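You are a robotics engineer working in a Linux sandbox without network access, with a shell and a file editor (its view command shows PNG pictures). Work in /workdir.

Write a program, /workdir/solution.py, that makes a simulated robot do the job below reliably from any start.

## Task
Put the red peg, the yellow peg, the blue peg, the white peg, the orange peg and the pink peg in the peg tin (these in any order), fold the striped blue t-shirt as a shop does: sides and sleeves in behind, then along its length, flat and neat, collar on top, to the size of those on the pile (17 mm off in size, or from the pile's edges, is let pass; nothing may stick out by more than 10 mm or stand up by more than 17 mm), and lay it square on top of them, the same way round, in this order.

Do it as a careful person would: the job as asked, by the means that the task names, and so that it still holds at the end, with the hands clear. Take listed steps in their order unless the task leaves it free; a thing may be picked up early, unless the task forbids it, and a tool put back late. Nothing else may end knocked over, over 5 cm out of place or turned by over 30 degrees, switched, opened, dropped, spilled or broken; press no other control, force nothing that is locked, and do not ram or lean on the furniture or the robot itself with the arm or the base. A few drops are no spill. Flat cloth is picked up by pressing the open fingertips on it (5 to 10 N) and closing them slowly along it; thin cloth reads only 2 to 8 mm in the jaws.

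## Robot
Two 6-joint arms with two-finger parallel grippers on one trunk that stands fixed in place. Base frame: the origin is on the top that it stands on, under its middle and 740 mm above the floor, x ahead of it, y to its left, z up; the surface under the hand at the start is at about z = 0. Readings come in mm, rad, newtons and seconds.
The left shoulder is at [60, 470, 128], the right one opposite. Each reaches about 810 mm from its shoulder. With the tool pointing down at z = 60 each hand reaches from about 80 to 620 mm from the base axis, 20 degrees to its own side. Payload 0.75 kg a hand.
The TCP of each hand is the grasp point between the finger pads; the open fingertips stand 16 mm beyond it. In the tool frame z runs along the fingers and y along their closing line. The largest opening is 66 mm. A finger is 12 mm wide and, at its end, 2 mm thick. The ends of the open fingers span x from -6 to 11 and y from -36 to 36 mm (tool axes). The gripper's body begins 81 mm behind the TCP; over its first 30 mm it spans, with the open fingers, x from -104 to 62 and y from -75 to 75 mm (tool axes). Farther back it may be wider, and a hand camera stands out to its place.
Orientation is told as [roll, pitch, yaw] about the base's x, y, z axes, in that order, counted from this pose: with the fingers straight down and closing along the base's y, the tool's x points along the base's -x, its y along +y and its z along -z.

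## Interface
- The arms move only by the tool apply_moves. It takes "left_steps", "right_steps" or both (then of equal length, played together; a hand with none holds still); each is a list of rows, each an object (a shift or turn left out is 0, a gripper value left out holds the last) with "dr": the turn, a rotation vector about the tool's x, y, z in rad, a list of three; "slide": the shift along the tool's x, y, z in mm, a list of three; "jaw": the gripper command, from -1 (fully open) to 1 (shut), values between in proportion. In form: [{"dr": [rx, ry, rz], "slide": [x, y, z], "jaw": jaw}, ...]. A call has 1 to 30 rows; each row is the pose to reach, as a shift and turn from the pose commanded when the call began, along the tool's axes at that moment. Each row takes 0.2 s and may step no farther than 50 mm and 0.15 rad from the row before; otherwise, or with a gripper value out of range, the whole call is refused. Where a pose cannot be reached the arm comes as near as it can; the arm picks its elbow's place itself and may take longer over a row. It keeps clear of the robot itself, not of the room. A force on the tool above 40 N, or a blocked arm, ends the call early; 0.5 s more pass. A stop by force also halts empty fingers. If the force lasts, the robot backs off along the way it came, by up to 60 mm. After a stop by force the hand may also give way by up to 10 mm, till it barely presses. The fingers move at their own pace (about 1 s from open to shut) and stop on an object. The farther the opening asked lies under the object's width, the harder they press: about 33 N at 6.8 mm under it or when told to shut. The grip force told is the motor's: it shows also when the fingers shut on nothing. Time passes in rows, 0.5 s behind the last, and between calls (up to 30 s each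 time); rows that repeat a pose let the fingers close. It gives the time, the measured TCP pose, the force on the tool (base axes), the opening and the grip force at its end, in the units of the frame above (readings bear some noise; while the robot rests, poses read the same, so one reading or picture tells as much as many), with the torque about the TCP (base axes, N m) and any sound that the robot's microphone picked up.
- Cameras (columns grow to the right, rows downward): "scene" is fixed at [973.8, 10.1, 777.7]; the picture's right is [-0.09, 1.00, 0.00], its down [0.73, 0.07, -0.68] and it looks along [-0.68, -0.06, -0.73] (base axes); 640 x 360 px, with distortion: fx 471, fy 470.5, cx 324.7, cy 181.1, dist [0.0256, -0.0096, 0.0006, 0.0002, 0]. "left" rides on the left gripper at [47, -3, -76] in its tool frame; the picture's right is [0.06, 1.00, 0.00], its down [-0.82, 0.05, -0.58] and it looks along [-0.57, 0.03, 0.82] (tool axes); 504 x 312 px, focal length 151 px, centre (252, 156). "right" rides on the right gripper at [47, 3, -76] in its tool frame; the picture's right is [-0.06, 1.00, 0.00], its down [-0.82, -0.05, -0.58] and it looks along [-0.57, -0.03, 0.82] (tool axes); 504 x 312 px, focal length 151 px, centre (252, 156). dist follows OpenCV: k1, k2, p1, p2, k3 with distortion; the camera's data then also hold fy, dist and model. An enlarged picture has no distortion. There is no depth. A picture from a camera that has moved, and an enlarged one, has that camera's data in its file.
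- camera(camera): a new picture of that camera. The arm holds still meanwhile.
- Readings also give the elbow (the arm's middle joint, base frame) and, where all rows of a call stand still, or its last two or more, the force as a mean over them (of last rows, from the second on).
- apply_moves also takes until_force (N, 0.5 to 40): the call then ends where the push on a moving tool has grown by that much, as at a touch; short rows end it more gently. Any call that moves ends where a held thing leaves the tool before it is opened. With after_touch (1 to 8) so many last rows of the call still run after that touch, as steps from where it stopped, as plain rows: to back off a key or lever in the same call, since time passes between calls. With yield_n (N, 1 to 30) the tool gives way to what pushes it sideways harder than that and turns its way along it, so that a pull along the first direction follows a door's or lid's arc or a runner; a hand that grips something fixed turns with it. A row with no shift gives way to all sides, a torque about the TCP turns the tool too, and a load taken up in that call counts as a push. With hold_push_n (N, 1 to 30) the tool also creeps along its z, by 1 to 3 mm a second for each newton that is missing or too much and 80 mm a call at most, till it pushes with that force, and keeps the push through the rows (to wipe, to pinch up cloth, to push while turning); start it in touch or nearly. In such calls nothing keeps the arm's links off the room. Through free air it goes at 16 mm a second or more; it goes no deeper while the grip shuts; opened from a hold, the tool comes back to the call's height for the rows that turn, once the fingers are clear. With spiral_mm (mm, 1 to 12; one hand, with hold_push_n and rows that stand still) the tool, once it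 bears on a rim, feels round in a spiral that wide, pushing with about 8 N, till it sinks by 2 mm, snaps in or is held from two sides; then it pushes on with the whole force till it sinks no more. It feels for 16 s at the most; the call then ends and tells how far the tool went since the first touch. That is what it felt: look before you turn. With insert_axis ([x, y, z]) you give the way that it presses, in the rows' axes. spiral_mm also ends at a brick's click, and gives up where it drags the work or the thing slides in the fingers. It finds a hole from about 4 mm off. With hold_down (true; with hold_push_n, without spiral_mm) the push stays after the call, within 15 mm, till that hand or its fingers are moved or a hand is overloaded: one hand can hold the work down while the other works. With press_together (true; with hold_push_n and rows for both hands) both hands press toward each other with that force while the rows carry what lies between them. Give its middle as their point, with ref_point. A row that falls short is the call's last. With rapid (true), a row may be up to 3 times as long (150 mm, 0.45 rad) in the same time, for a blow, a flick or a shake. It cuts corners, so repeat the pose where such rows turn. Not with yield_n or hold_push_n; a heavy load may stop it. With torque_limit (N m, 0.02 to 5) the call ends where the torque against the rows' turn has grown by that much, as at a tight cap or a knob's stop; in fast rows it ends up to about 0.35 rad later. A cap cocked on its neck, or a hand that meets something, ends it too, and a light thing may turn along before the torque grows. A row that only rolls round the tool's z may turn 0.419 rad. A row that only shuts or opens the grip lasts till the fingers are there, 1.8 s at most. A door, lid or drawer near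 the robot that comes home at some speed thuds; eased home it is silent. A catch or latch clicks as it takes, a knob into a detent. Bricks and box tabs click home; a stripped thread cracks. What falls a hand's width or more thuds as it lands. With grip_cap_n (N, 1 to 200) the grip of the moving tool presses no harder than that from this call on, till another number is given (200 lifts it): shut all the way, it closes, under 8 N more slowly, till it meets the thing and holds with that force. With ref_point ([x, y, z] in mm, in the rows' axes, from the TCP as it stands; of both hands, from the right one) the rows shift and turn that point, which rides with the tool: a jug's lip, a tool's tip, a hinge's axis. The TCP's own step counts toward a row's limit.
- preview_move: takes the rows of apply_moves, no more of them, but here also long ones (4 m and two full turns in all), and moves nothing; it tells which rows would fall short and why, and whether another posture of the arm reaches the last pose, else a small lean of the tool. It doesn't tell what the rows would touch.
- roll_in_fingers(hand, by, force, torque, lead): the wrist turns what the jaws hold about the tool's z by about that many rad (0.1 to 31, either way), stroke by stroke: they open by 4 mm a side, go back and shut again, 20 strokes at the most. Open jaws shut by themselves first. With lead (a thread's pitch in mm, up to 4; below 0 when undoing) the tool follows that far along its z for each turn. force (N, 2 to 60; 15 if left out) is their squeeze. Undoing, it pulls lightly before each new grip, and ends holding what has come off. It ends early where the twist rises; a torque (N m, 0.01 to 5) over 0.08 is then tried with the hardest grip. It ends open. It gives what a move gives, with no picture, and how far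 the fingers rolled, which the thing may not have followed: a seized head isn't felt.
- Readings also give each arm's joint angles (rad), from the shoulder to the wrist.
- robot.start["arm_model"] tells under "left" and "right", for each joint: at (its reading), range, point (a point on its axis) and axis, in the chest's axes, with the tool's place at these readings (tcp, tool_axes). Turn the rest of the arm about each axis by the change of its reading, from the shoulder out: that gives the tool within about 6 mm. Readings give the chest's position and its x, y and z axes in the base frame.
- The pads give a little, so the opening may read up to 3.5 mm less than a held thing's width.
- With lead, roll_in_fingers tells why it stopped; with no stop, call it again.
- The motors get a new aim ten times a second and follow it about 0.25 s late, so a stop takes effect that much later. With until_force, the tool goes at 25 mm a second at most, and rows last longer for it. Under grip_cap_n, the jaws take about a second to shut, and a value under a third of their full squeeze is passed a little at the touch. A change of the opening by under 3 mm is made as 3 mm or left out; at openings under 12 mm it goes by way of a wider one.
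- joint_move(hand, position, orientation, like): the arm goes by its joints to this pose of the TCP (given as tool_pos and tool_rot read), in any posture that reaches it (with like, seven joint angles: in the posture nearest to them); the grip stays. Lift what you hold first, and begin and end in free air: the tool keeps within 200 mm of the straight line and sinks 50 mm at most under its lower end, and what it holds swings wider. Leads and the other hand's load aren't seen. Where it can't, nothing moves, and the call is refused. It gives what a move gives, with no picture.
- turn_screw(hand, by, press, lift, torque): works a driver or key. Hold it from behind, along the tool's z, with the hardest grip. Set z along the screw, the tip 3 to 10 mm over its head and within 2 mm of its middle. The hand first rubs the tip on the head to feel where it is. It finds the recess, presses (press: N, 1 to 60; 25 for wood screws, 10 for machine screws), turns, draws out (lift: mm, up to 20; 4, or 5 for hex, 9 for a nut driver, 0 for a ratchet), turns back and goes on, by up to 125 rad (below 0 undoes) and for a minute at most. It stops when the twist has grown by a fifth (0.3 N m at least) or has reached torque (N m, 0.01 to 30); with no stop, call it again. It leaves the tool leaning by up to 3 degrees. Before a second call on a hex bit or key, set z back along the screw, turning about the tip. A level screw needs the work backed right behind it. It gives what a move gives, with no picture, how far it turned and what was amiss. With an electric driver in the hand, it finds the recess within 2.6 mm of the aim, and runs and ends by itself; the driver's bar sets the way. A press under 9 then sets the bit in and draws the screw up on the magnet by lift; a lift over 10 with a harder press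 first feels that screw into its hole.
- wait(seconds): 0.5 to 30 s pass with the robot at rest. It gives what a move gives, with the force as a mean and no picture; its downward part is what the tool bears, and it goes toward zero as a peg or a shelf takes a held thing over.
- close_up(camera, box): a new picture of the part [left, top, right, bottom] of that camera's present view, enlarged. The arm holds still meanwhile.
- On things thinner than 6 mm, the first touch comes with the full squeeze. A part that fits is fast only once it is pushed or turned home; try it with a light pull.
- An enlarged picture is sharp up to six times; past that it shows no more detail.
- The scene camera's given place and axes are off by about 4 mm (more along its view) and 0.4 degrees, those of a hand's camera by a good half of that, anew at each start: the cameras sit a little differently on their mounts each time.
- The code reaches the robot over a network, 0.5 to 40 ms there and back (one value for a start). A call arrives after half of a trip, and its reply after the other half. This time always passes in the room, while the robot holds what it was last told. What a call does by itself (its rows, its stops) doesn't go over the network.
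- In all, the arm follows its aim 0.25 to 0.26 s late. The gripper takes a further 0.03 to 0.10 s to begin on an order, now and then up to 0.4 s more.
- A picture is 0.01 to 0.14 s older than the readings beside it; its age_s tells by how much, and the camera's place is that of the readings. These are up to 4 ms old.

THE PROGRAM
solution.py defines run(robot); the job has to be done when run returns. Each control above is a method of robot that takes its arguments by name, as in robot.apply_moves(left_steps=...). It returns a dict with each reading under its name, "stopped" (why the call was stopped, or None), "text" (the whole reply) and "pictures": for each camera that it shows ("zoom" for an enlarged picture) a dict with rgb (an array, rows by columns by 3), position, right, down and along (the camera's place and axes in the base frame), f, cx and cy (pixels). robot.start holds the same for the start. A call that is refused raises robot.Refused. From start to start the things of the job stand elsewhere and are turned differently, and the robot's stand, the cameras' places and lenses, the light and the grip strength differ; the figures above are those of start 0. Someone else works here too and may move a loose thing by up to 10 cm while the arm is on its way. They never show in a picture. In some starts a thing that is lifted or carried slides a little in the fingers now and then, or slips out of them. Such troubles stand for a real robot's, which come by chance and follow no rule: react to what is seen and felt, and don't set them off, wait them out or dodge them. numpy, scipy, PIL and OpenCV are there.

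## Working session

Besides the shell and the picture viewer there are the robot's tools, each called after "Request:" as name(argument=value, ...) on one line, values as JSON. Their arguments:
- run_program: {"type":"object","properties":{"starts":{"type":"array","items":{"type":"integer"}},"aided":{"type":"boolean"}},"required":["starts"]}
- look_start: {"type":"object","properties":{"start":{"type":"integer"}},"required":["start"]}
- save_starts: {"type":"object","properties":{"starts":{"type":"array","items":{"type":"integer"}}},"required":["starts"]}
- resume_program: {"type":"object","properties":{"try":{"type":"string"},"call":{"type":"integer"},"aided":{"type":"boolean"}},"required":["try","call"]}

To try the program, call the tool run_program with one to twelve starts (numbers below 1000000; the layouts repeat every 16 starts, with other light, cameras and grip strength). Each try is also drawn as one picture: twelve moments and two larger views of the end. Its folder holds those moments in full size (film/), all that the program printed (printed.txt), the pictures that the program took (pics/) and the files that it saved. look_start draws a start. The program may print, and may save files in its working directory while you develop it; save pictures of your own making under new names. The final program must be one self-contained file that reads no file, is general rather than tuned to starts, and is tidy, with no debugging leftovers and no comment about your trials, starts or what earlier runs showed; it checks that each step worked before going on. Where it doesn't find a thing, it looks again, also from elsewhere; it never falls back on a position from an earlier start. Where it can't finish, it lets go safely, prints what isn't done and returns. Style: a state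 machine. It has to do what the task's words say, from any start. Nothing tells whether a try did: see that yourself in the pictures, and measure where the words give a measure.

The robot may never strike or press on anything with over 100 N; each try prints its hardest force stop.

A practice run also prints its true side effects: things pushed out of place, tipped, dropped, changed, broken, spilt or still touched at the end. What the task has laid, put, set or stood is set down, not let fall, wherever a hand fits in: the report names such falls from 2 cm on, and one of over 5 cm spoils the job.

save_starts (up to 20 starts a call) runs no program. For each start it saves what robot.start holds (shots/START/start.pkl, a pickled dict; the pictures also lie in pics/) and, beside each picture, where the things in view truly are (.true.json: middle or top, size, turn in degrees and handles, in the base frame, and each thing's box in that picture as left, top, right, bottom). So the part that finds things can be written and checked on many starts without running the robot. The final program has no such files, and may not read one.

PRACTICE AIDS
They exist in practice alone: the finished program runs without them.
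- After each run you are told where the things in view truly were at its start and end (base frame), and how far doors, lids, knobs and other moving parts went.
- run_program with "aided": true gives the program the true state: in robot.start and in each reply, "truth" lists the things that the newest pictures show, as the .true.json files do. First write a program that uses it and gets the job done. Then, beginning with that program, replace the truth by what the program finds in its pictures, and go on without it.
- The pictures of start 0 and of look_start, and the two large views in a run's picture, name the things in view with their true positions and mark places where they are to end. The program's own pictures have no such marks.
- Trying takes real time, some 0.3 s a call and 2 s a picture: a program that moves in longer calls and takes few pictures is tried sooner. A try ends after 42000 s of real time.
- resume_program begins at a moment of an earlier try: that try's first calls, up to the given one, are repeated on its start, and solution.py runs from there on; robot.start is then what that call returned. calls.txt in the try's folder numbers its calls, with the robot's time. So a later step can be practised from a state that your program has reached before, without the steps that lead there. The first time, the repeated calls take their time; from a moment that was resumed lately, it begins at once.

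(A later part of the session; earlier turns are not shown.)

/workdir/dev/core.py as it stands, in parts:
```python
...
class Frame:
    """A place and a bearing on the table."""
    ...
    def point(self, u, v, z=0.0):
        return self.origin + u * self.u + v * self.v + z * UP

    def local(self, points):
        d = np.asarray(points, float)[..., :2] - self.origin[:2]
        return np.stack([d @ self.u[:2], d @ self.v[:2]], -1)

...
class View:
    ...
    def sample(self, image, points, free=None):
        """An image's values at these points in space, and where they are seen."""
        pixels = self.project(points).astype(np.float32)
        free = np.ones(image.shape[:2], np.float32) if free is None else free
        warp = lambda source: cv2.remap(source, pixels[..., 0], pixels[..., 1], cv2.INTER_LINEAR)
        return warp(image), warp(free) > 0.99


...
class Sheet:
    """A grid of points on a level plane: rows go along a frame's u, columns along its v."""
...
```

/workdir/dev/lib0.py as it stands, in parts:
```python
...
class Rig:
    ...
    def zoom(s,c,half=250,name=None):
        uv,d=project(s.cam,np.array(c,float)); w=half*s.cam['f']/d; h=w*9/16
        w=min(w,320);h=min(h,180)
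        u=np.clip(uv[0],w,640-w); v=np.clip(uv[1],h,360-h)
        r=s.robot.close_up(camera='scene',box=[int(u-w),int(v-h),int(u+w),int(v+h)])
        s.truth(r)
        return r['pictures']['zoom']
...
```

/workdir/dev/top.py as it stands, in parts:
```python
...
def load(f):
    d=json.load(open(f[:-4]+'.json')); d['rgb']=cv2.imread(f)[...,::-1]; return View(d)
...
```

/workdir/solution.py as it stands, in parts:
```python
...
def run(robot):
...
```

```bash
cd /workdir; for s in 12 28 44 60 76 92; do echo == $s; grep -v '^  \[' runs/011_start$s/log.txt | cut -c1-230; done | head -150
```

```text
== 12
   [-0.  -0.3  0.7  3.6  1.8 -1.4] [ 0.5 -0.5 -2. ] [ 1.4 -0.5  1.9]
   [-0.5 -0.1 -0.2  4.4 -1.6 -1.6] [-0.8 -0.7 -3.1] [0.5 0.7 2.5]
  pinch pose right [163.2  21.8   3. ] [0.6 0. ]
  pinch pose left [544.2  25.8   3. ] [-2.4 30. ]
over t=6.0 rt=22 r p=[162.2  21.   11.8] e=[-1.  -0.8 -3.2] er=[-0.5 -0.2 -0. ] F=[1.3 1.1 3.7] w=40.0
over t=6.0 rt=22 l p=[544.3  22.8  16.9] e=[ 0.1 -3.   1.9] er=[-0.3 -0.5 -0.2] F=[-6.6  7.7  1.5] w=40.0
press t=7.6 rt=76 r p=[161.8  22.    2.3] e=[-1.4  0.2 -0.7] er=[-0.2 -0.1 -0.1] F=[-1.3 -4.2 17.5] w=39.8
press t=7.6 rt=76 l p=[542.5  24.    6.9] e=[-1.7 -1.8  3.9] er=[-0.3 -1.  -1.1] F=[  9.4 -12.2  17.7] w=40.0
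shut t=9.4 rt=162 r p=[162.1  22.3   2.3] e=[-1.1  0.4 -0.7] er=[-0.1 -0.  -0.1] F=[-0.8 -0.8 11.9] w=4.0
shut t=9.4 rt=162 l p=[542.7  26.7   7.5] e=[-1.5  0.9  4.5] er=[ 0.2 -0.9 -0.5] F=[-4.8  5.1 12.3] w=4.0
turn t=19.1 rt=435 l p=[533.4 176.6 182.3] e=[-1.6  2.6 -1.7] er=[ 0.3  0.3 -0.2] F=[10.5 -9.9  1.9] w=3.8
turn t=19.1 rt=435 r p=[155.9 174.4 191. ] e=[5.9 0.4 7. ] er=[ 1.1 -0.5 -0.4] F=[1.7 2.3 3.8] w=3.8
laid t=22.3 rt=509 l p=[533.5 -13.4  16. ] e=[-1.5  1.6  4. ] er=[ 0.  -0.4 -0.2] F=[-11.4  16.6   2.3] w=3.8
laid t=22.3 rt=509 r p=[153.7 -14.9   8.7] e=[ 3.7  0.1 -3.3] er=[-0.3 -0.2 -0.4] F=[ 2.5 11.7 -3. ] w=3.8
  T  top 25.0 open 0.51 own [[554, 15, 2], [552, 71, 2], [209, -20, 1], [211, 114, 8]] neck [124.0, 46.0, 2.0] 
strip [556.5  67.2   0. ] 2.0 422.0 180.0 [-90. -89. -88. -88. -89. -90. -90. -91. -89. -95.] [90. 90. 88. 88. 89. 90. 90. 90. 91. 89.]
keep b t 29.6
on t=37.8 rt=623 l p=[351.3 549.5  31.5] e=[-2.7 -0.5 -4.5] er=[-0.3  0.7 -0.4] F=[ 2.7  1.9 10.5] w=65.8
slid t=41.4 rt=643 l p=[287.5 278.6  33.6] e=[ 2.5  7.3 -2.4] er=[0.9 0.1 1.2] F=[-2.7  9.5  9.2] w=65.0
  P near folded cream t-shirt [285.0, 271.0, 31.0] 89.0
  P near folded red t-shirt [275.0, 269.0, 10.0] 86.0
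  T near top 25.0 open 0.51 own [[554, 15, 2], [552, 71, 2], [209, -20, 1], [211, 114, 8]] neck [124.0, 46.0, 2.0] 
keep c t 45.1
over t=48.8 rt=693 r p=[355.2  -8.3  18. ] e=[-0.8 -0.4  0. ] er=[ 0.1  0.3 -0.2] F=[1.  2.1 4. ] w=49.8
over t=48.8 rt=693 l p=[350.4 129.2  17. ] e=[-0.9  1.2 -1. ] er=[-0.1  0.1 -0.3] F=[ 0.  -1.2  4.9] w=49.8
press t=50.4 rt=736 r p=[356.2  -6.6   9.2] e=[0.2 1.4 3.2] er=[ 0.7  0.3 -0.5] F=[-0.3  0.1 18. ] w=49.8
press t=50.4 rt=736 l p=[351.9 128.4   6.2] e=[0.7 0.4 0.2] er=[-0.4  0.1  0.4] F=[-1.9  1.3 15. ] w=49.8
shut t=52.2 rt=806 r p=[355.7  -6.3   9.3] e=[-0.3  1.6  3.3] er=[ 0.6  0.3 -0.3] F=[-1.  -0.2 12.9] w=5.2
shut t=52.2 rt=806 l p=[352.3 128.8   6.2] e=[1.1 0.8 0.2] er=[-0.2  0.2  0.8] F=[-3.   3.6 14.2] w=7.0
top t=57.5 rt=1021 l p=[128.3 340.3 277.8] e=[-1.7 -1.   0.8] er=[-0.4 -0.  -0.2] F=[-0.4 -4.3  4. ] w=6.0
top t=57.5 rt=1021 r p=[128.6 200.5 277.2] e=[-1.4 -0.7  0.2] er=[-0.  -0.   0.4] F=[ -0.8 -19.8  -7.2] w=5.0
  T  top 298.0 open 0.1 own [[154, 215, 84], [144, 301, 97], [147, 234, 113], [125, 298, 115]] neck [116.0, 268.0, 64.0] 
laid t=61.9 rt=1227 l p=[379.5 339.2  64.2] e=[-0.5 -2.1 -1.8] er=[-0.1  0.3 -0.3] F=[-7.7 -0.4  0.2] w=6.0
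laid t=61.9 rt=1227 r p=[378.8 204.3  70.8] e=[-1.2  3.1  4.8] er=[ 0.5 -0.3  0.4] F=[ -8.2 -10.    2.2] w=5.0
  T  top 85.0 open 0.29 own [[227, 205, 49], [222, 299, 47], [228, 230, 46], [228, 287, 54]] neck [180.0, 258.0, 43.0] 
  T  top 74.0 open 0.31 own [[227, 205, 49], [222, 299, 47], [228, 230, 46], [228, 287, 54]] neck [180.0, 258.0, 43.0] 
  P packet folded cream t-shirt [285.0, 271.0, 31.0] 89.0
  P packet folded red t-shirt [275.0, 269.0, 10.0] 86.0
  T packet top 74.0 open 0.31 own [[227, 205, 49], [222, 299, 47], [228, 230, 46], [228, 287, 54]] neck [180.0, 258.0, 43.0] 
keep d t 68.3
on t=73.4 rt=1436 l p=[283.9 269.9  45.9] e=[-1.1 -1.4 -2.1] er=[-0.   0.2 -0.6] F=[-0.5 -1.4 16.2] w=66.0
slid t=77.0 rt=1542 l p=[350.2 548.9  40.7] e=[-3.8 -1.1 -7.3] er=[-0.6  1.8 -0.2] F=[-7.2 -3.  -1.2] w=65.8
  T  top 75.0 open 0.23 own [[259, 318, 48], [252, 397, 30], [266, 349, 47], [262, 407, 38]] neck [218.0, 374.0, 34.0] 
  P back folded cream t-shirt [285.0, 271.0, 31.0] 89.0
  P back folded red t-shirt [275.0, 269.0, 10.0] 86.0
  T back top 75.0 open 0.23 own [[259, 318, 48], [252, 397, 30], [266, 349, 47], [262, 407, 38]] neck [218.0, 374.0, 34.0] 
== 28
   [-0.  -0.3  0.7  3.6  1.8 -1.4] [ 0.5 -0.5 -2. ] [ 1.4 -0.5  1.9]
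   [-0.5 -0.1 -0.2  4.4 -1.6 -1.6] [-0.8 -0.7 -3.1] [0.5 0.7 2.5]
  pinch pose right [163.2  21.8   3. ] [0.6 0. ]
  pinch pose left [544.2  25.8   3. ] [-2.4 30. ]
over t=6.3 rt=27 r p=[161.4  21.   14.4] e=[-1.8 -0.8 -0.6] er=[-0.2 -0.1  0. ] F=[0.8 1.  3. ] w=39.9
over t=6.3 rt=27 l p=[542.9  23.2  16.5] e=[-1.3 -2.6  1.5] er=[ 0.  -0.1 -0.1] F=[-12.3  14.7   0.9] w=39.9
press t=7.8 rt=81 r p=[161.   21.1   2.4] e=[-2.2 -0.8 -0.6] er=[-0.1 -0.   0.1] F=[-1.3 -1.6 16.5] w=39.9
press t=7.8 rt=81 l p=[543.9  22.9   7. ] e=[-0.3 -2.9  4. ] er=[-0.1 -1.  -0.8] F=[  9.  -11.9  16.8] w=39.9
shut t=10.1 rt=190 r p=[160.9  22.4   2. ] e=[-2.3  0.6 -1. ] er=[ 0.2  0.  -0. ] F=[-0.1  0.  10.4] w=3.3
shut t=10.1 rt=190 l p=[543.9  24.5   7.2] e=[-0.3 -1.3  4.2] er=[ 0.2 -0.9 -0.5] F=[ 6.2 -7.7 13.4] w=4.3
turn t=17.8 rt=403 l p=[535.8 177.3 180.9] e=[ 0.8  3.3 -3.1] er=[ 0.2  0.3 -0.4] F=[ 9.  -9.4  0.3] w=4.0
turn t=17.8 rt=403 r p=[157.6 174.3 184.4] e=[7.6 0.3 0.4] er=[-0.2 -0.4 -0.2] F=[ -1.5 -20.4  -6.6] w=3.3
laid t=20.9 rt=479 l p=[537.  -12.9  15.6] e=[2.  2.1 3.6] er=[ 0.2 -0.2 -0.3] F=[-11.5  16.8   3.4] w=4.0
laid t=20.9 rt=479 r p=[154.6 -15.3   9.7] e=[ 4.6 -0.3 -2.3] er=[-0.3 -0.2 -0.5] F=[ 2.6 12.8 -1.8] w=3.3
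  T  top 21.0 open 0.51 own [[559, 7, 2], [552, 64, 1], [209, -12, 1], [215, 113, 10]] neck [127.0, 43.0, 2.0] 
strip [559.5  56.4   0. ] 0.4 411.0 183.0 [-90. -89. -88. -90. -91. -93. -91. -91. -94. -97.] [88. 89. 88. 90. 90. 92. 93. 93. 91. 90.]
keep b t 28.2
on t=36.4 rt=600 l p=[352.  550.1  31.5] e=[-2.   0.1 -4.5] er=[-0.3  0.7 -0.2] F=[ 2.4  2.1 11.1] w=65.7
slid t=40.0 rt=617 l p=[286.7 274.7  32.9] e=[ 1.7  6.5 -3.1] er=[0.5 0.3 0.7] F=[-2.9  7.7 12.5] w=65.3
  P near folded cream t-shirt [284.0, 269.0, 31.0] 89.0
  P near folded red t-shirt [275.0, 268.0, 10.0] 86.0
  T near top 21.0 open 0.51 own [[559, 7, 2], [552, 64, 1], [209, -12, 1], [215, 113, 10]] neck [127.0, 43.0, 2.0] 
keep c t 43.6
over t=47.4 rt=653 r p=[359.3 -14.4  17.5] e=[ 2.3  0.2 -0.5] er=[ 0.2  0.1 -0.3] F=[0.5 2.2 4.5] w=50.2
over t=47.4 rt=653 l p=[356.9 125.   16.9] e=[ 0.9  0.6 -1.1] er=[0.1 0.1 0.2] F=[-0.2 -1.5  4. ] w=49.8
press t=49.0 rt=697 r p=[359.1 -15.    9.7] e=[ 2.1 -0.4  3.7] er=[ 0.6  0.2 -0.8] F=[ 3.   2.  17.9] w=50.2
press t=49.0 rt=697 l p=[356.4 124.6   6.4] e=[0.4 0.3 0.4] er=[-0.4 -0.2  0.3] F=[ 4.4 -2.  16.8] w=50.2
shut t=50.8 rt=766 r p=[358.2 -14.5   9.8] e=[1.2 0.2 3.8] er=[ 0.6  0.2 -0.6] F=[-0.5  0.3 11.5] w=5.9
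shut t=50.8 rt=766 l p=[355.5 124.8   6.1] e=[-0.5  0.4  0.1] er=[-0.4  0.3  0.4] F=[-2.   1.1 10.6] w=6.3
top t=56.0 rt=956 l p=[161.8 338.1 277.6] e=[-3.2 -1.6  0.6] er=[-0.2  0.  -0.1] F=[ 1.9 -3.7  3.4] w=5.9
top t=56.0 rt=956 r p=[162.9 197.8 277.9] e=[-2.1  1.1  0.9] er=[ 0.1 -0.1  0.3] F=[ -3.1 -19.7  -8.7] w=5.0
  T  top 298.0 open 0.12 own [[179, 182, 87], [170, 302, 98], [160, 253, 103], [156, 237, 81]] neck [132.0, 274.0, 61.0] 
laid t=60.0 rt=1132 l p=[378.7 338.4  64.5] e=[-1.3 -1.3 -1.5] er=[-0.3  0.4 -0.1] F=[-8.7 -0.4  0.5] w=5.9
laid t=60.0 rt=1132 r p=[376.7 199.   69.1] e=[-3.3  2.3  3.1] er=[0.2 0.2 0. ] F=[ -9.9 -14.1   1.8] w=4.6
  T  top 85.0 open 0.32 own [[238, 150, 14], [237, 300, 49], [218, 253, 43], [219, 224, 43]] neck [173.0, 268.0, 43.0] 
  T  top 74.0 open 0.33 own [[238, 150, 12], [237, 300, 49], [218, 253, 43], [219, 224, 43]] neck [173.0, 268.0, 43.0] 
  P packet folded cream t-shirt [284.0, 269.0, 31.0] 89.0
  P packet folded red t-shirt [275.0, 268.0, 10.0] 86.0
  T packet top 74.0 open 0.33 own [[238, 150, 12], [237, 300, 49], [218, 253, 43], [219, 224, 43]] neck [173.0, 268.0, 43.0] 
keep d t 66.2
on t=71.2 rt=1355 l p=[282.8 268.   45.6] e=[-2.2 -0.2 -2.4] er=[ 0.4  0.4 -0.4] F=[ 0.1 -0.4 15.6] w=65.7
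slid t=74.7 rt=1474 l p=[348.1 546.7  39.7] e=[-5.9 -3.3 -8.3] er=[-0.7  2.  -0.2] F=[-7.6 -2.9  0. ] w=65.7
  T  top 89.0 open 0.28 own [[257, 227, 49], [262, 400, 39], [248, 366, 47], [230, 312, 44]] neck [206.0, 382.0, 42.0] 
  P back folded cream t-shirt [284.0, 269.0, 31.0] 89.0
  P back folded red t-shirt [275.0, 268.0, 10.0] 86.0
  T back top 89.0 open 0.28 own [[257, 227, 49], [262, 400, 39], [248, 366, 47], [230, 312, 44]] neck [206.0, 382.0, 42.0] 
== 44
   [-0.  -0.3  0.7  3.6  1.8 -1.4] [ 0.5 -0.5 -2. ] [ 1.4 -0.5  1.9]
   [-0.5 -0.1 -0.2  4.4 -1.6 -1.6] [-0.8 -0.7 -3.1] [0.5 0.7 2.5]
  pinch pose right [163.2  21.8   3. ] [0.6 0. ]
  pinch pose left [544.2  25.8   3. ] [-2.4 30. ]
over t=6.1 rt=22 r p=[160.1  20.7  13.1] e=[-3.1 -1.1 -1.9] er=[-0.2  0.2 -0. ] F=[0.4 2.3 4.2] w=40.0
over t=6.1 rt=22 l p=[544.1  22.2  18.3] e=[-0.1 -3.6  3.3] er=[-0.4 -0.5 -0.4] F=[-9.2  9.6  2.3] w=40.0
press t=7.7 rt=73 r p=[160.8  22.1   2.1] e=[-2.5  0.3 -0.9] er=[-0.1  0.2  0. ] F=[-1.6 -1.4 16.4] w=40.0
press t=7.7 rt=73 l p=[542.6  24.1   7.1] e=[-1.6 -1.7  4.1] er=[-0.1 -1.  -0.9] F=[-6.2  6.1 15.6] w=40.0
shut t=9.4 rt=150 r p=[161.4  22.3   2.4] e=[-1.8  0.5 -0.6] er=[-0.1  0.1  0. ] F=[-0.7 -2.5 10.5] w=7.2
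shut t=9.4 rt=150 l p=[542.6  25.    7.4] e=[-1.6 -0.8  4.4] er=[ 0.3 -0.9 -0.8] F=[-6.3  5.3 10.6] w=3.4
turn t=19.5 rt=427 l p=[533.1 170.1 183.9] e=[-1.9  1.1 -0.1] er=[ 0.3 -0.1 -0.2] F=[-10.2   9.5  -3.3] w=3.0
turn t=19.5 rt=427 r p=[154.5 172.3 185.6] e=[4.5 3.3 1.6] er=[ 0.8 -0.3 -0. ] F=[ 2.6 18.8  2.7] w=3.4
laid t=22.6 rt=496 l p=[534.2 -11.3  14.9] e=[-0.8  3.7  2.9] er=[-0.1 -0.1 -0.1] F=[-10.7  17.8   2. ] w=3.0
laid t=22.6 rt=496 r p=[153.6 -15.2   9.2] e=[ 3.6 -0.2 -2.8] er=[-0.2 -0.1 -0.1] F=[ 2.4 13.3 -2.8] w=3.4
  T  top 24.0 open 0.51 own [[557, 10, 2], [553, 69, 1], [210, -15, 1], [216, 116, 5]] neck [126.0, 44.0, 2.0] 
strip [560.3  64.4   0. ] 1.5 416.5 185.0 [-92. -92. -91. -92. -93. -92. -93. -92. -92. -97.] [93. 92. 91. 92. 92. 92. 92. 93. 92. 91.]
keep b t 30.0
on t=38.0 rt=609 l p=[350.7 550.3  31.5] e=[-3.3  0.3 -4.5] er=[-0.4  0.9 -0.4] F=[ 2.5  1.4 11.5] w=65.9
slid t=41.3 rt=625 l p=[288.  281.3  33.8] e=[ 3.   8.  -2.2] er=[0.7 0.3 0.7] F=[-2.4  9.1  7.5] w=65.3
  P near folded cream t-shirt [285.0, 273.0, 31.0] 90.0
  P near folded red t-shirt [287.0, 317.0, 10.0] 91.0
  T near top 24.0 open 0.51 own [[557, 10, 2], [553, 69, 1], [210, -15, 1], [216, 116, 5]] neck [126.0, 44.0, 2.0] 
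keep c t 45.0
over t=48.5 rt=661 r p=[361.9 -10.2  17.8] e=[ 2.8  1.  -0.2] er=[-0.2  0.1 -0.5] F=[0.6 1.4 4.1] w=50.4
over t=48.5 rt=661 l p=[355.8 129.5  17. ] e=[ 0.3 -0.2 -1. ] er=[-0.1  0.   0.1] F=[ 1.6 -1.4  4.4] w=49.9
press t=50.1 rt=701 r p=[360.3 -10.9   8.9] e=[1.1 0.3 2.9] er=[ 0.5  0.3 -0.8] F=[ 0.5  0.8 19.4] w=50.2
press t=50.1 rt=701 l p=[354.9 129.6   6. ] e=[-0.6 -0.1 -0. ] er=[-0.4  0.1  0.2] F=[ 0.   0.1 15.3] w=50.1
shut t=51.8 rt=757 r p=[356.9  -9.3   9.1] e=[-2.2  1.9  3.1] er=[ 0.5  0.5 -0.2] F=[-1.9  0.5 11.5] w=4.8
shut t=51.8 rt=757 l p=[355.8 130.5   6. ] e=[ 0.3  0.8 -0. ] er=[-0.4  0.2  0.4] F=[ 0.1  0.2 12.4] w=6.6
top t=57.2 rt=936 l p=[ 88.  346.4 277.6] e=[-2.   0.6  0.6] er=[-0.4 -0.3 -0.2] F=[ 3.7 -0.6  3.5] w=6.2
top t=57.2 rt=936 r p=[ 89.  200.2 277.2] e=[-1.  -0.5  0.2] er=[ 0.1 -0.2  0. ] F=[  0.5 -19.4  -8.7] w=4.6
  T  top 298.0 open 0.1 own [[106, 222, 90], [103, 317, 96], [111, 251, 108], [81, 315, 124]] neck [70.0, 282.0, 60.0] 
laid t=62.0 rt=1145 l p=[379.3 344.5  65.3] e=[-0.7 -1.2 -0.7] er=[-0.2  0.3 -0.3] F=[-8.3  0.2  0.2] w=6.2
laid t=62.0 rt=1145 r p=[377.4 202.8  69.2] e=[-2.6  2.1  3.2] er=[ 0.2  0.1 -0.1] F=[ -9.  -15.6   1.5] w=4.6
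  T  top 86.0 open 0.3 own [[218, 206, 46], [220, 309, 50], [229, 238, 46], [238, 304, 59]] neck [176.0, 265.0, 43.0] 
  T  top 78.0 open 0.31 own [[218, 206, 46], [219, 309, 50], [229, 238, 46], [238, 304, 59]] neck [176.0, 266.0, 43.0] 
  P packet folded cream t-shirt [285.0, 273.0, 31.0] 90.0
  P packet folded red t-shirt [287.0, 317.0, 10.0] 91.0
  T packet top 78.0 open 0.31 own [[218, 206, 46], [219, 309, 50], [229, 238, 46], [238, 304, 59]] neck [176.0, 266.0, 43.0] 
keep d t 68.2
on t=73.1 rt=1363 l p=[283.1 273.4  46.5] e=[-1.9  0.2 -1.5] er=[ 0.2  0.2 -0.8] F=[ 2.7 -2.2 21.2] w=65.9
slid t=76.5 rt=1503 l p=[347.5 548.1  38.1] e=[-6.5 -1.9 -9.9] er=[-0.6  2.2  0.1] F=[-7.9 -3.2 -0.9] w=65.9
  T  top 81.0 open 0.24 own [[260, 307, 50], [245, 447, 26], [276, 392, 42], [273, 462, 20]] neck [229.0, 419.0, 26.0] 
  P back folded red t-shirt [287.0, 317.0, 10.0] 91.0
  P back folded cream t-shirt [285.0, 273.0, 31.0] 90.0
  T back top 81.0 open 0.24 own [[260, 307, 50], [245, 447, 26], [276, 392, 42], [273, 462, 20]] neck [229.0, 419.0, 26.0] 
== 60
   [-0.  -0.3  0.7  3.6  1.8 -1.4] [ 0.5 -0.5 -2. ] [ 1.4 -0.5  1.9]
   [-0.5 -0.1 -0.2  4.4 -1.6 -1.6] [-0.8 -0.7 -3.1] [0.5 0.7 2.5]
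  pinch pose right [163.2  21.8   3. ] [0.6 0. ]
  pinch pose left [544.2  25.8   3. ] [-2.4 30. ]
over t=6.3 rt=20 r p=[160.2  20.6  12.7] e=[-3.1 -1.3 -2.3] er=[ 0.  0. -0.] F=[0.  1.7 4.7] w=39.9
over t=6.3 rt=20 l p=[544.2  21.6  21.1] e=[-0.  -4.2  6.1] er=[-0.7 -0.9 -0.4] F=[-1.9  1.5  3.4] w=39.9
press t=7.9 rt=70 r p=[160.2  21.9   2.2] e=[-3.   0.1 -0.8] er=[-0.2  0.1  0. ] F=[-2.3 -5.4 17.9] w=39.7
press t=7.9 rt=70 l p=[541.7  23.8   6.9] e=[-2.5 -1.9  3.9] er=[-0.1 -0.8 -0.7] F=[  8.4 -11.3  16.1] w=39.9
```

```bash
cd /workdir; python3 - <<'E'
import cv2,glob,numpy as np
rows=[]
for s in (12,28,44,60,76,92):
    fs=sorted(glob.glob(f'runs/011_start{s}/pics/*zoom.png'))[:4]
    ims=[cv2.resize(cv2.imread(f),(480,270),interpolation=cv2.INTER_AREA) for f in fs]
    cv2.putText(ims[0],str(s),(3,16),0,.6,(0,255,255),2)
    rows.append(np.hstack(ims))
cv2.imwrite('dev/m.png',np.vstack(rows))
E
```

```text
(no output)
```

View /workdir/dev/m.png

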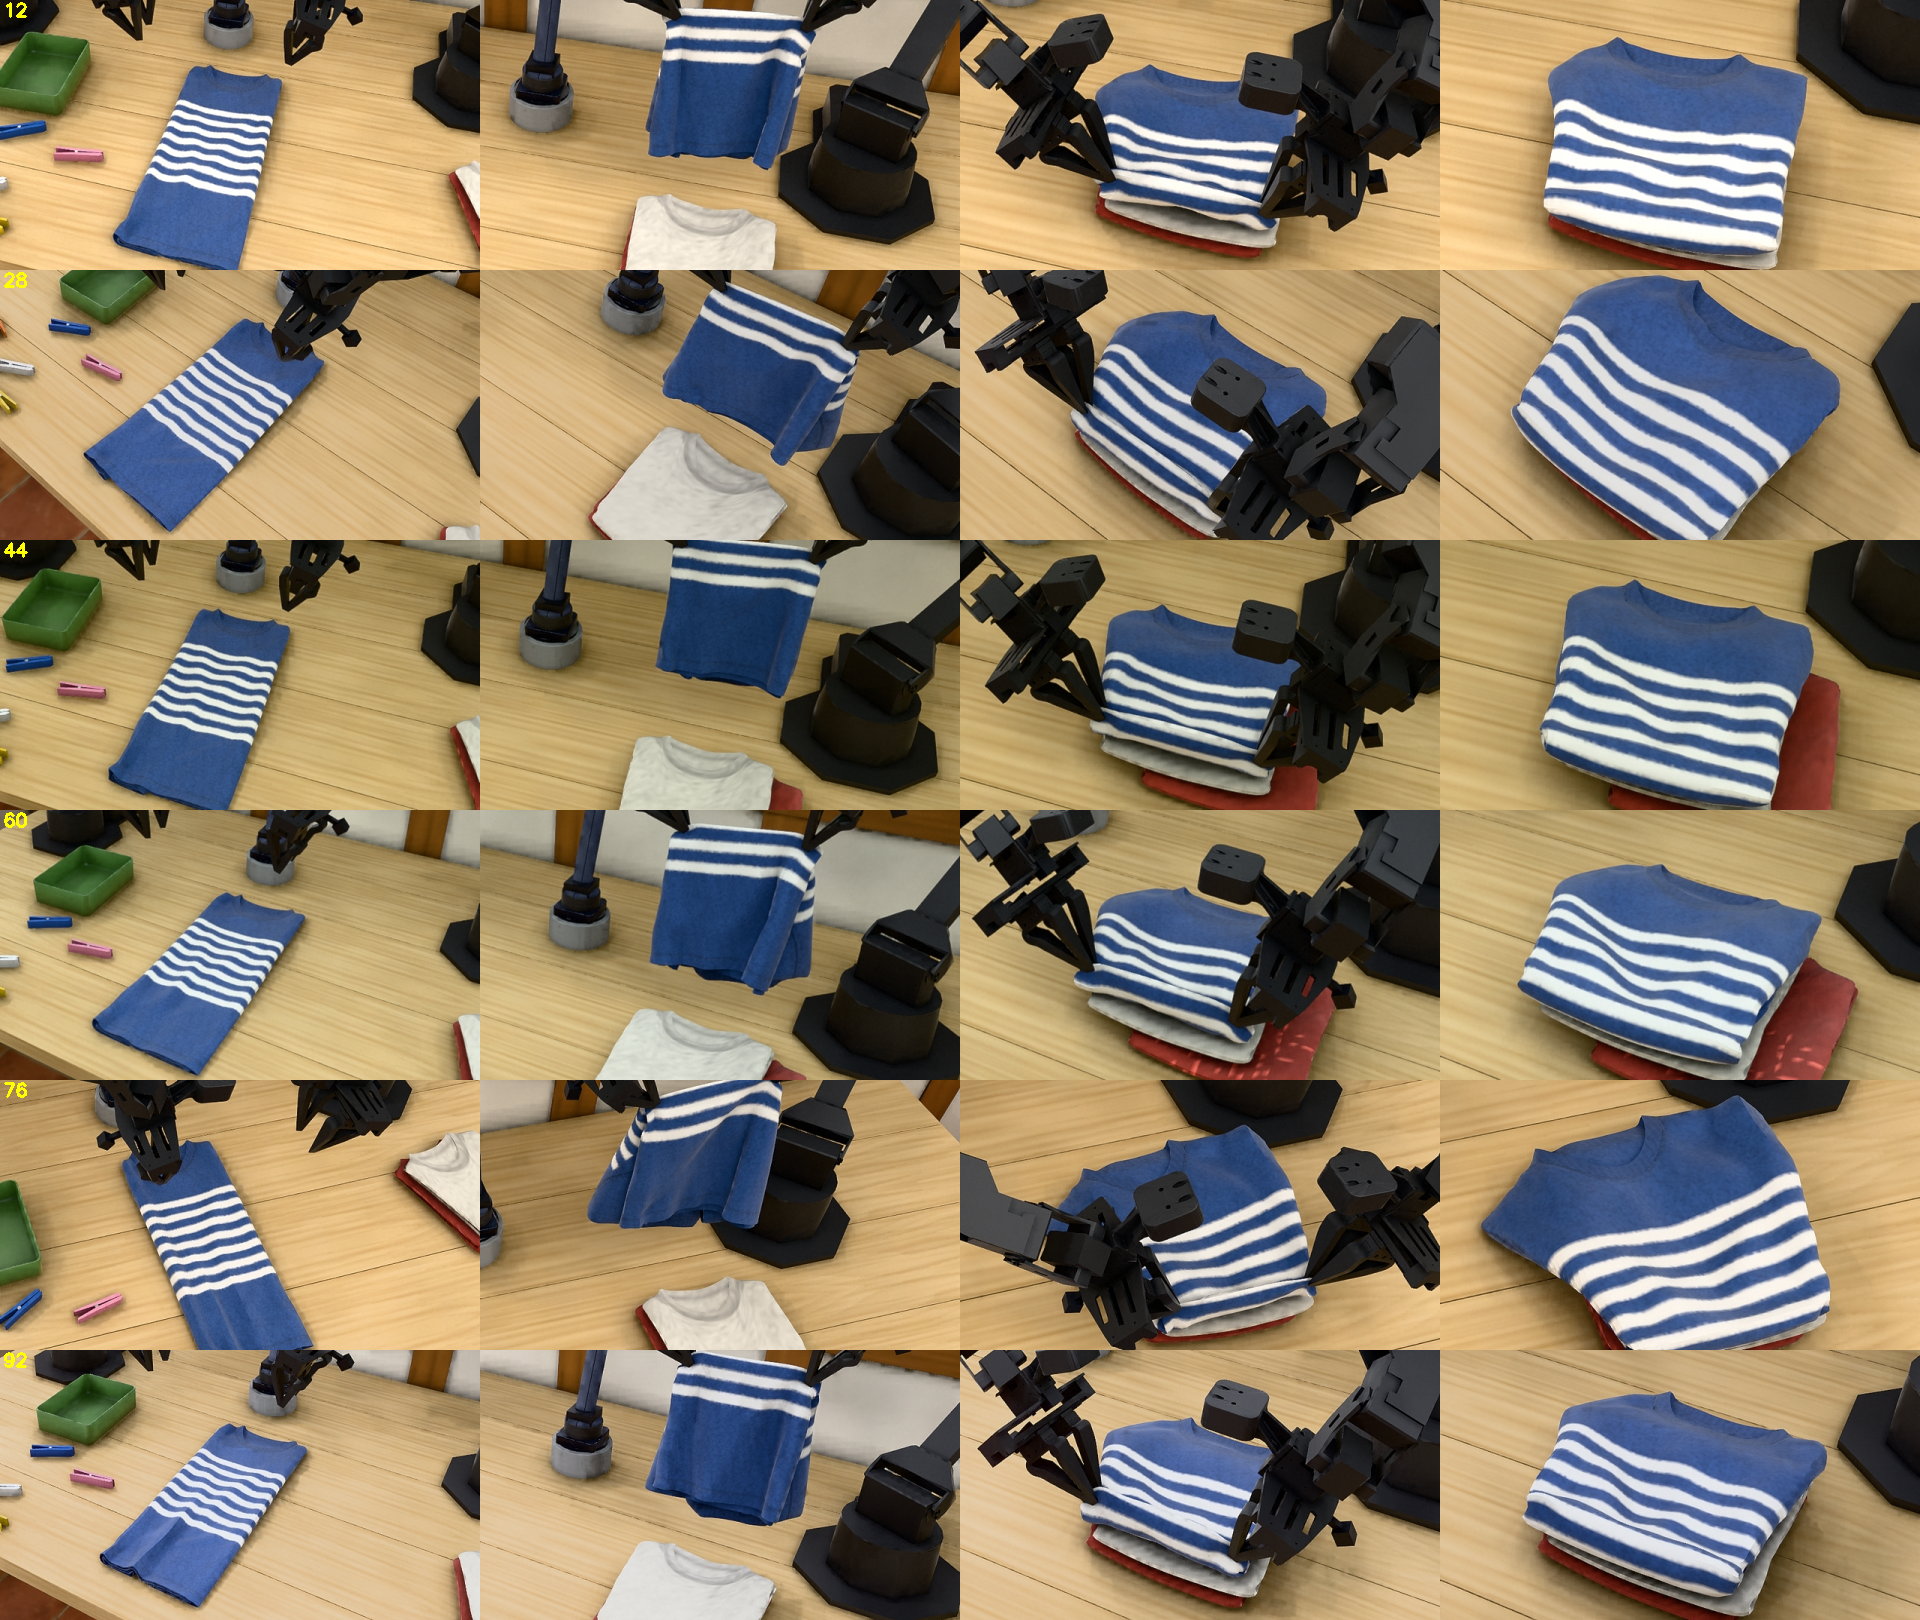

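```bash
cd /workdir/dev; cat > ov.py <<'E'
"""ov.py name z half k run... : top-down pictures from saved hand views"""
import sys,pickle,cv2,numpy as np
from core import *
def ortho(v,frame,hu,hv,z,k):
    sh=Sheet(frame,(-hu,hu),(-hv,hv),1/k,z); im=v.sample(v.rgb,sh.points)[0][...,::-1].copy(); return im,sh
def box(im,sh,f,a=114.5,b=94.5,c=(0,255,0)):
    P=[f.point(u,v) for u,v in((-a,-b),(-a,b),(a,b),(a,-b))]; q=((sh.frame.local(P)-sh.corner)/sh.step)[:,::-1]
    cv2.polylines(im,[np.round(q*16).astype(np.int32)],True,c,1,cv2.LINE_AA,4)
E
python3 - <<'E'
import sys; sys.path.insert(0,'/workdir/dev')
from ov import *
C={12:(285,271,89),28:(284,269,89),44:(285,273,90),60:(285,270,90),76:(286,275,89),92:(286,274,91)}
rows=[[],[]]
for s,c in C.items():
    f=Frame((c[0],c[1]),c[2]-90)
    for i,(n,z) in enumerate((('near',32),('packet',50))):
        v=pickle.load(open(f'/workdir/runs/011_start{s}/{n}.views','rb'))[0]
        im,sh=ortho(v,Frame((285,272),0),160,150,z,1.1); box(im,sh,f); rows[i].append(im)
cv2.imwrite('/workdir/dev/m.png',np.vstack([np.hstack(r) for r in rows]))
print(v.position)
E
for s in 60 76 92; do grep -E 'strip|T packet|shut|P ' ../runs/011_start$s/log.txt | cut -c1-220; done
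```

```text
[246.94563431 305.53981864 376.00820665]
shut t=9.6 rt=162 r p=[161.1  23.4   2.1] e=[-2.1  1.6 -0.9] er=[0.1 0.1 0. ] F=[-1.3 -1.2 11.2] w=6.9
shut t=9.6 rt=162 l p=[541.6  25.4   7.1] e=[-2.6 -0.4  4.1] er=[ 0.1 -0.9 -0.7] F=[-8.8  8.2 12.2] w=3.1
strip [559.5  68.7   0. ] 2.3 422.0 180.0 [-89. -89. -88. -89. -90. -90. -91. -92. -93. -95.] [88. 89. 88. 89. 90. 92. 91. 92. 91. 91.]
  P near folded cream t-shirt [285.0, 270.0, 31.0] 90.0
  P near folded red t-shirt [288.0, 319.0, 10.0] 91.0
shut t=50.3 rt=751 r p=[360.6  -6.8   9.5] e=[1.3 0.4 3.5] er=[ 0.6  0.3 -0.3] F=[-1.6 -0.3 10.3] w=3.4
shut t=50.3 rt=751 l p=[355.4 129.3   6.1] e=[1.5 0.6 0.1] er=[-0.4  0.1  0.6] F=[ 0.   0.  11.3] w=4.6
  P packet folded cream t-shirt [285.0, 270.0, 31.0] 90.0
  P packet folded red t-shirt [288.0, 319.0, 10.0] 91.0
  T packet top 74.0 open 0.32 own [[218, 189, 44], [235, 330, 49], [215, 242, 46], [201, 246, 43]] neck [172.0, 267.0, 43.0] 
shut t=9.7 rt=160 r p=[161.4  22.5   2.2] e=[-1.8  0.7 -0.8] er=[0.1 0.1 0.1] F=[ 0.4  2.3 10.9] w=3.4
shut t=9.7 rt=160 l p=[543.3  24.6   7.4] e=[-0.9 -1.2  4.4] er=[ 0.  -0.9 -0.5] F=[-8.7  9.2 11.3] w=2.9
strip [565.5  69.1   0. ] 2.2 425.0 180.0 [-93. -92. -91. -90. -90. -89. -89. -90. -90. -89.] [94. 93. 90. 90. 90. 91. 90. 89. 89. 90.]
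  P near folded cream t-shirt [286.0, 275.0, 31.0] 89.0
  P near folded red t-shirt [276.0, 274.0, 10.0] 86.0
shut t=48.9 rt=727 r p=[365.6  -5.4   9.3] e=[0.4 1.2 3.3] er=[ 0.5  0.1 -0.3] F=[-0.1  0.1 12.1] w=4.6
shut t=48.9 rt=727 l p=[360.1 129.2   6.3] e=[ 0.1 -0.1  0.3] er=[-0.5  0.2  0.3] F=[ 0.4  0.5 12.8] w=4.4
  P packet folded cream t-shirt [286.0, 275.0, 31.0] 89.0
  P packet folded red t-shirt [276.0, 274.0, 10.0] 86.0
  T packet top 79.0 open 0.35 own [[224, 200, 46], [228, 361, 43], [178, 319, 43], [197, 224, 43]] neck [167.0, 253.0, 39.0] 
shut t=9.9 rt=182 r p=[161.8  22.    2.1] e=[-1.5  0.1 -0.9] er=[ 0.1 -0.1  0.1] F=[ 0.6  2.2 12.8] w=3.5
shut t=9.9 rt=182 l p=[541.9  25.5   7.6] e=[-2.3 -0.2  4.6] er=[ 0.2 -0.7 -0.6] F=[-9.   9.5 10.7] w=3.2
strip [560.5  72.1   0. ] 2.8 422.0 178.0 [-88. -89. -88. -89. -89. -89. -88. -89. -90. -90.] [90. 89. 88. 88. 89. 89. 89. 90. 89. 88.]
  P near folded cream t-shirt [286.0, 274.0, 31.0] 91.0
  P near folded red t-shirt [276.0, 271.0, 10.0] 88.0
shut t=51.1 rt=779 r p=[363.4  -4.2   9.4] e=[2.3 0.5 3.4] er=[ 0.5  0.3 -0.5] F=[ 0.2 -0.7 11.6] w=7.2
shut t=51.1 rt=779 l p=[355.3 128.9   6. ] e=[ 0.9 -0.2 -0. ] er=[-0.4  0.3  0.5] F=[-0.7  1.1 11.6] w=5.8
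  P packet folded cream t-shirt [286.0, 274.0, 31.0] 91.0
  P packet folded red t-shirt [276.0, 271.0, 10.0] 88.0
  T packet top 77.0 open 0.32 own [[237, 209, 52], [232, 299, 47], [234, 245, 44], [201, 247, 43]] neck [174.0, 272.0, 43.0] 
```

View /workdir/dev/m.png

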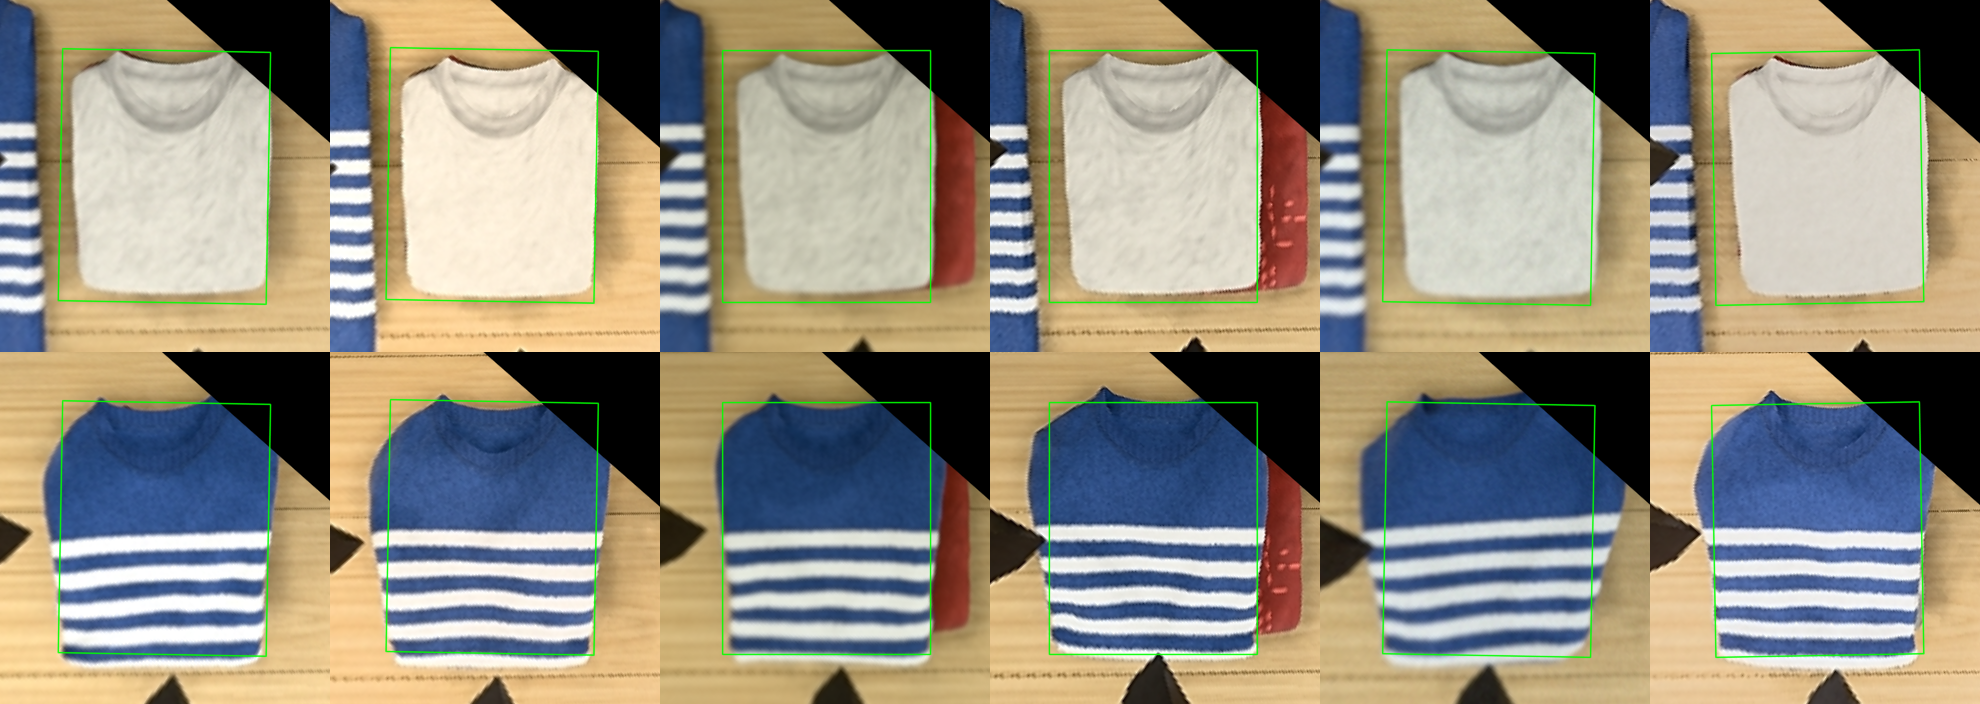

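```bash
cd /workdir; for r in runs/008_* runs/009_* runs/010_*; do echo $r $(ls $r/pics/*zoom.png | wc -l) $(ls $r | tr '\n' ' '); grep -E '^  T' $r/log.txt | cut -c1-150 | tail -7 | awk '{printf "%s/%s ", $3,$5} END{print ""}'; done; python3 - <<'E'
import pickle
s=pickle.load(open('/workdir/shots/0/start.pkl','rb'))
for j in s['arm_model']['left']['joints'] if 'joints' in s['arm_model']['left'] else s['arm_model']['left']: print(j)
E
```

```text
runs/008_start12 4 calls.txt film film.png log.txt pics printed.txt solution.py
23.0/0.9 98.0/0.65 181.0/0.43 71.0/0.61 
runs/008_start28 6 calls.txt film film.png log.txt pics printed.txt solution.py
25.0/0.97 269.0/0.51 418.0/0.16 219.0/0.42 47.0/0.75 47.0/0.76 
runs/008_start44 4 calls.txt film film.png log.txt pics printed.txt solution.py
24.0/0.96 91.0/0.7 174.0/0.47 66.0/0.64 
runs/008_start60 4 calls.txt film film.png log.txt pics printed.txt solution.py
26.0/0.94 76.0/0.74 94.0/0.72 28.0/0.78 
runs/008_start76 7 calls.txt film film.png log.txt pics printed.txt solution.py
81.0/0.84 138.0/0.67 198.0/0.53 135.0/0.53 78.0/0.54 46.0/0.57 48.0/0.57 
runs/009_start12 8 a.pkl b.pkl calls.txt film film.png log.txt pics printed.txt solution.py
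88.0/0.72 26.0/0.79 21.0/0.8 181.0/0.27 90.0/0.46 24.0/0.57 23.0/0.59 
runs/009_start28 8 a.pkl b.pkl calls.txt film film.png log.txt pics printed.txt solution.py
81.0/0.74 29.0/0.77 29.0/0.8 170.0/0.27 87.0/0.45 23.0/0.59 23.0/0.59 
runs/009_start44 6 b.pkl calls.txt film film.png log.txt pics printed.txt solution.py
365.0/0.12 259.0/0.16 186.0/0.36 90.0/0.38 25.0/0.47 22.0/0.49 
runs/009_start60 6 b.pkl calls.txt film film.png log.txt pics printed.txt solution.py
364.0/0.13 256.0/0.18 162.0/0.41 91.0/0.41 25.0/0.44 22.0/0.46 
runs/010_start12 13 b.pkl c.pkl calls.txt film film.png log.txt pics printed.txt solution.py
38.0/0.3 64.0/0.31 114.0/0.25 109.0/0.25 90.0/0.27 80.0/0.27 80.0/0.27 
runs/010_start28 13 b.pkl c.pkl calls.txt film film.png log.txt pics printed.txt solution.py
38.0/0.28 61.0/0.29 165.0/0.2 139.0/0.23 85.0/0.27 84.0/0.27 84.0/0.27 
runs/010_start44 7 b.pkl c.pkl calls.txt film film.png log.txt pics printed.txt solution.py
30.0/0.56 35.0/0.47 255.0/0.13 137.0/0.19 47.0/0.27 44.0/0.3 37.0/0.3 
runs/010_start60 13 b.pkl c.pkl calls.txt film film.png log.txt pics printed.txt solution.py
50.0/0.3 69.0/0.3 165.0/0.21 139.0/0.24 90.0/0.28 89.0/0.29 89.0/0.29 
runs/010_start76 1 calls.txt film film.png log.txt pics printed.txt solution.py
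8.0/1.0 8.0/1.0 8.0/1.0 8.0/1.0 
at
range
point
axis
slides
tcp
tool_axes
```

```bash
cd /workdir; python3 - <<'E'
import cv2,glob,numpy as np,pickle
s=pickle.load(open('/workdir/shots/0/start.pkl','rb')); print(s['arm_model']['left']['range'])
rows=[]
for s in (12,28,60):
    fs=sorted(glob.glob(f'runs/010_start{s}/pics/*zoom.png'))
    fs=[fs[i] for i in (3,4,6,7,8,9,10,12)]
    ims=[cv2.resize(cv2.imread(f),(480,270),interpolation=cv2.INTER_AREA) for f in fs]
    rows+= [np.hstack(ims[:4]),np.hstack(ims[4:])]
cv2.imwrite('dev/m.png',np.vstack(rows))
E
cat runs/010_start12/solution.py | tail -50
```

```text
[[-3.05433, 3.05433], [-1.81514, 1.22173], [0.0, 0.0], [0.03491, 3.10669], [-3.05433, 3.05433], [-1.8326, 2.19911], [-3.05433, 3.05433]]
    H=Hold(rig,{'right':shirt.point(-403,-88,3),'left':shirt.point(-22,-88,3)},{'right':shirt.yaw,'left':shirt.yaw},op); v=shirt.v
    run1=357-zr+5; end=y0+run1-zr-10
    H.go(v,(0,12),(10,100),(y0+10,250),(y0,357),(y0+run1*.55,357-run1*.55),(y0+run1,zr),pace=30)
    H.go(v,(end+75,75),(end+20,22),(end,12)); state(rig,'laid')
    H.drop(op,-v*35); park(rig); snap(rig)
    return shirt.moved(0,-88+end-19+95)
def half(rig,strip,op,u=-218,sweep=True):
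    H=Hold(rig,{'right':strip.point(u,-64,6),'left':strip.point(u,64,6)},{'right':strip.yaw+90,'left':strip.yaw-90},op,least=36); snap(rig)
    H.go(strip.u,(0,20),(-40,120),(-90,235)); state(rig,'top'); snap(rig,(350,50,100),450)
    H.go(strip.u,(30,115)); snap(rig)
    H.go(strip.u,(120,38),(145,25)); state(rig,'laid'); snap(rig)
    H.drop(op,strip.u*35 if sweep else None); park(rig); snap(rig,(400,80,20),260)
    return strip.moved(u+145+15-115)
def edge_pose(f,u,v,z,lean,w):
    """lower fingertip at (u,v,z); fingertips point along -v"""
    R=turn(np.radians(-lean)*f.u)@attitude(f.yaw); y=R[:,1]
    return Pose(f.point(u,v,z)-y*(w/2+1),R)
def transfer(rig,pk,pile,kind,scoop):
    L='left'; E=95; u=-8
    travel(rig,L,edge_pose(pk,u,E+28,80,10,66))
    rig.go({L:[Step(edge_pose(pk,u,E+28,12,10,66),66)]},pace=20)
    rig.play({L:[Step(edge_pose(pk,u,E+28,1,10,66),None,p) for p in(0,3,6,6)]}); state(rig,'press',[L]); snap(rig,pk.point(0,60,20),220)
    steps=[]
    for w in (56,46,36,28,20,14):
        lean=np.degrees(np.arcsin(min(11/w,.72))) if scoop else 10
        inner=E-38 if scoop else E-38+(66-w)/2
        steps.append(Step(edge_pose(pk,u,inner+w*np.cos(np.radians(lean)),1,lean,w),w,6+(len(steps)%2)))
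    rig.play({L:steps+[Step(steps[-1].pose,0,3)]*2}); state(rig,'shut',[L]); snap(rig,pk.point(0,60,20),220)
    G=lambda f,v,z,lean:Pose(f.point(u,v,z),turn(np.radians(-lean)*f.u)@attitude(f.yaw))
    g=E-30
    mid=Frame((pk.origin+pile.point(0,-260))/2,(pk.yaw+pile.yaw)/2)
    rig.go({L:[G(pk,g+10,22,45),G(mid,g+10,25,45),G(pile,-260+g,25,45),G(pile,-215+g,30,45)]}); state(rig,'beside',[L]); snap(rig,pile.point(0,-130,40),300)
    ways={'low':[[(-135,75,60),(-95,85,65)],[(-20,80,65)],[(g,56,55)]],
          'mid':[[(-140,100,65),(-110,140,70)],[(-30,115,70)],[(g-20,66,65),(g,56,55)]],
          'hang':[[(-160,120,50),(-110,215,30)],[(-25,130,55)],[(g-20,66,65),(g,56,55)]]}[kind]
    for w in ways: rig.go({L:[G(pile,*a) for a in w]},pace=20); state(rig,'way',[L]); snap(rig,pile.point(0,-60,60),280)
    p=rig.goal(L); rig.play({L:[Step(p,40)]}); rig.go({L:[Pose(p.p+55*pile.v+5*UP,p.R),Pose(p.p+70*pile.v+90*UP,p.R)]},pace=20)
    travel(rig,L,Pose(np.array([300.,250,250]),attitude(0))); snap(rig,pile.point(0,0,50),200); alltruth(rig)
def piletest(rig,pile):
    L='left'; P=lambda v,z:Pose(pile.point(0,v,z),attitude(pile.yaw))
    alltruth(rig); travel(rig,L,P(0,120)); rig.go({L:[P(0,50)]}); rig.play({L:[Step(P(0,42),None,p) for p in (0,3,6,6)]}); state(rig,'on',[L]); snap(rig,pile.point(0,0,50),200)
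    rig.play({L:[Step(P(v,42),None,6) for v in np.arange(-10,-81,-10)]}); state(rig,'drag',[L]); alltruth(rig)
    rig.go({L:[P(-80,120)]}); alltruth(rig)
@guarded
def run(robot):
    rig,shirt=setup(robot); n=number(); pile=Frame((354,550),16)
    if n==76: return piletest(rig,pile)
    strip=zlay(rig,shirt); keep(rig,'b',strip)
    pk=half(rig,strip,50 if n in(12,28) else 66,sweep=n!=28); keep(rig,'c',pk); log('pk',pk.origin)
    transfer(rig,pk,pile,{12:'low',28:'mid',44:'hang',60:'mid'}[n],n!=60)
```

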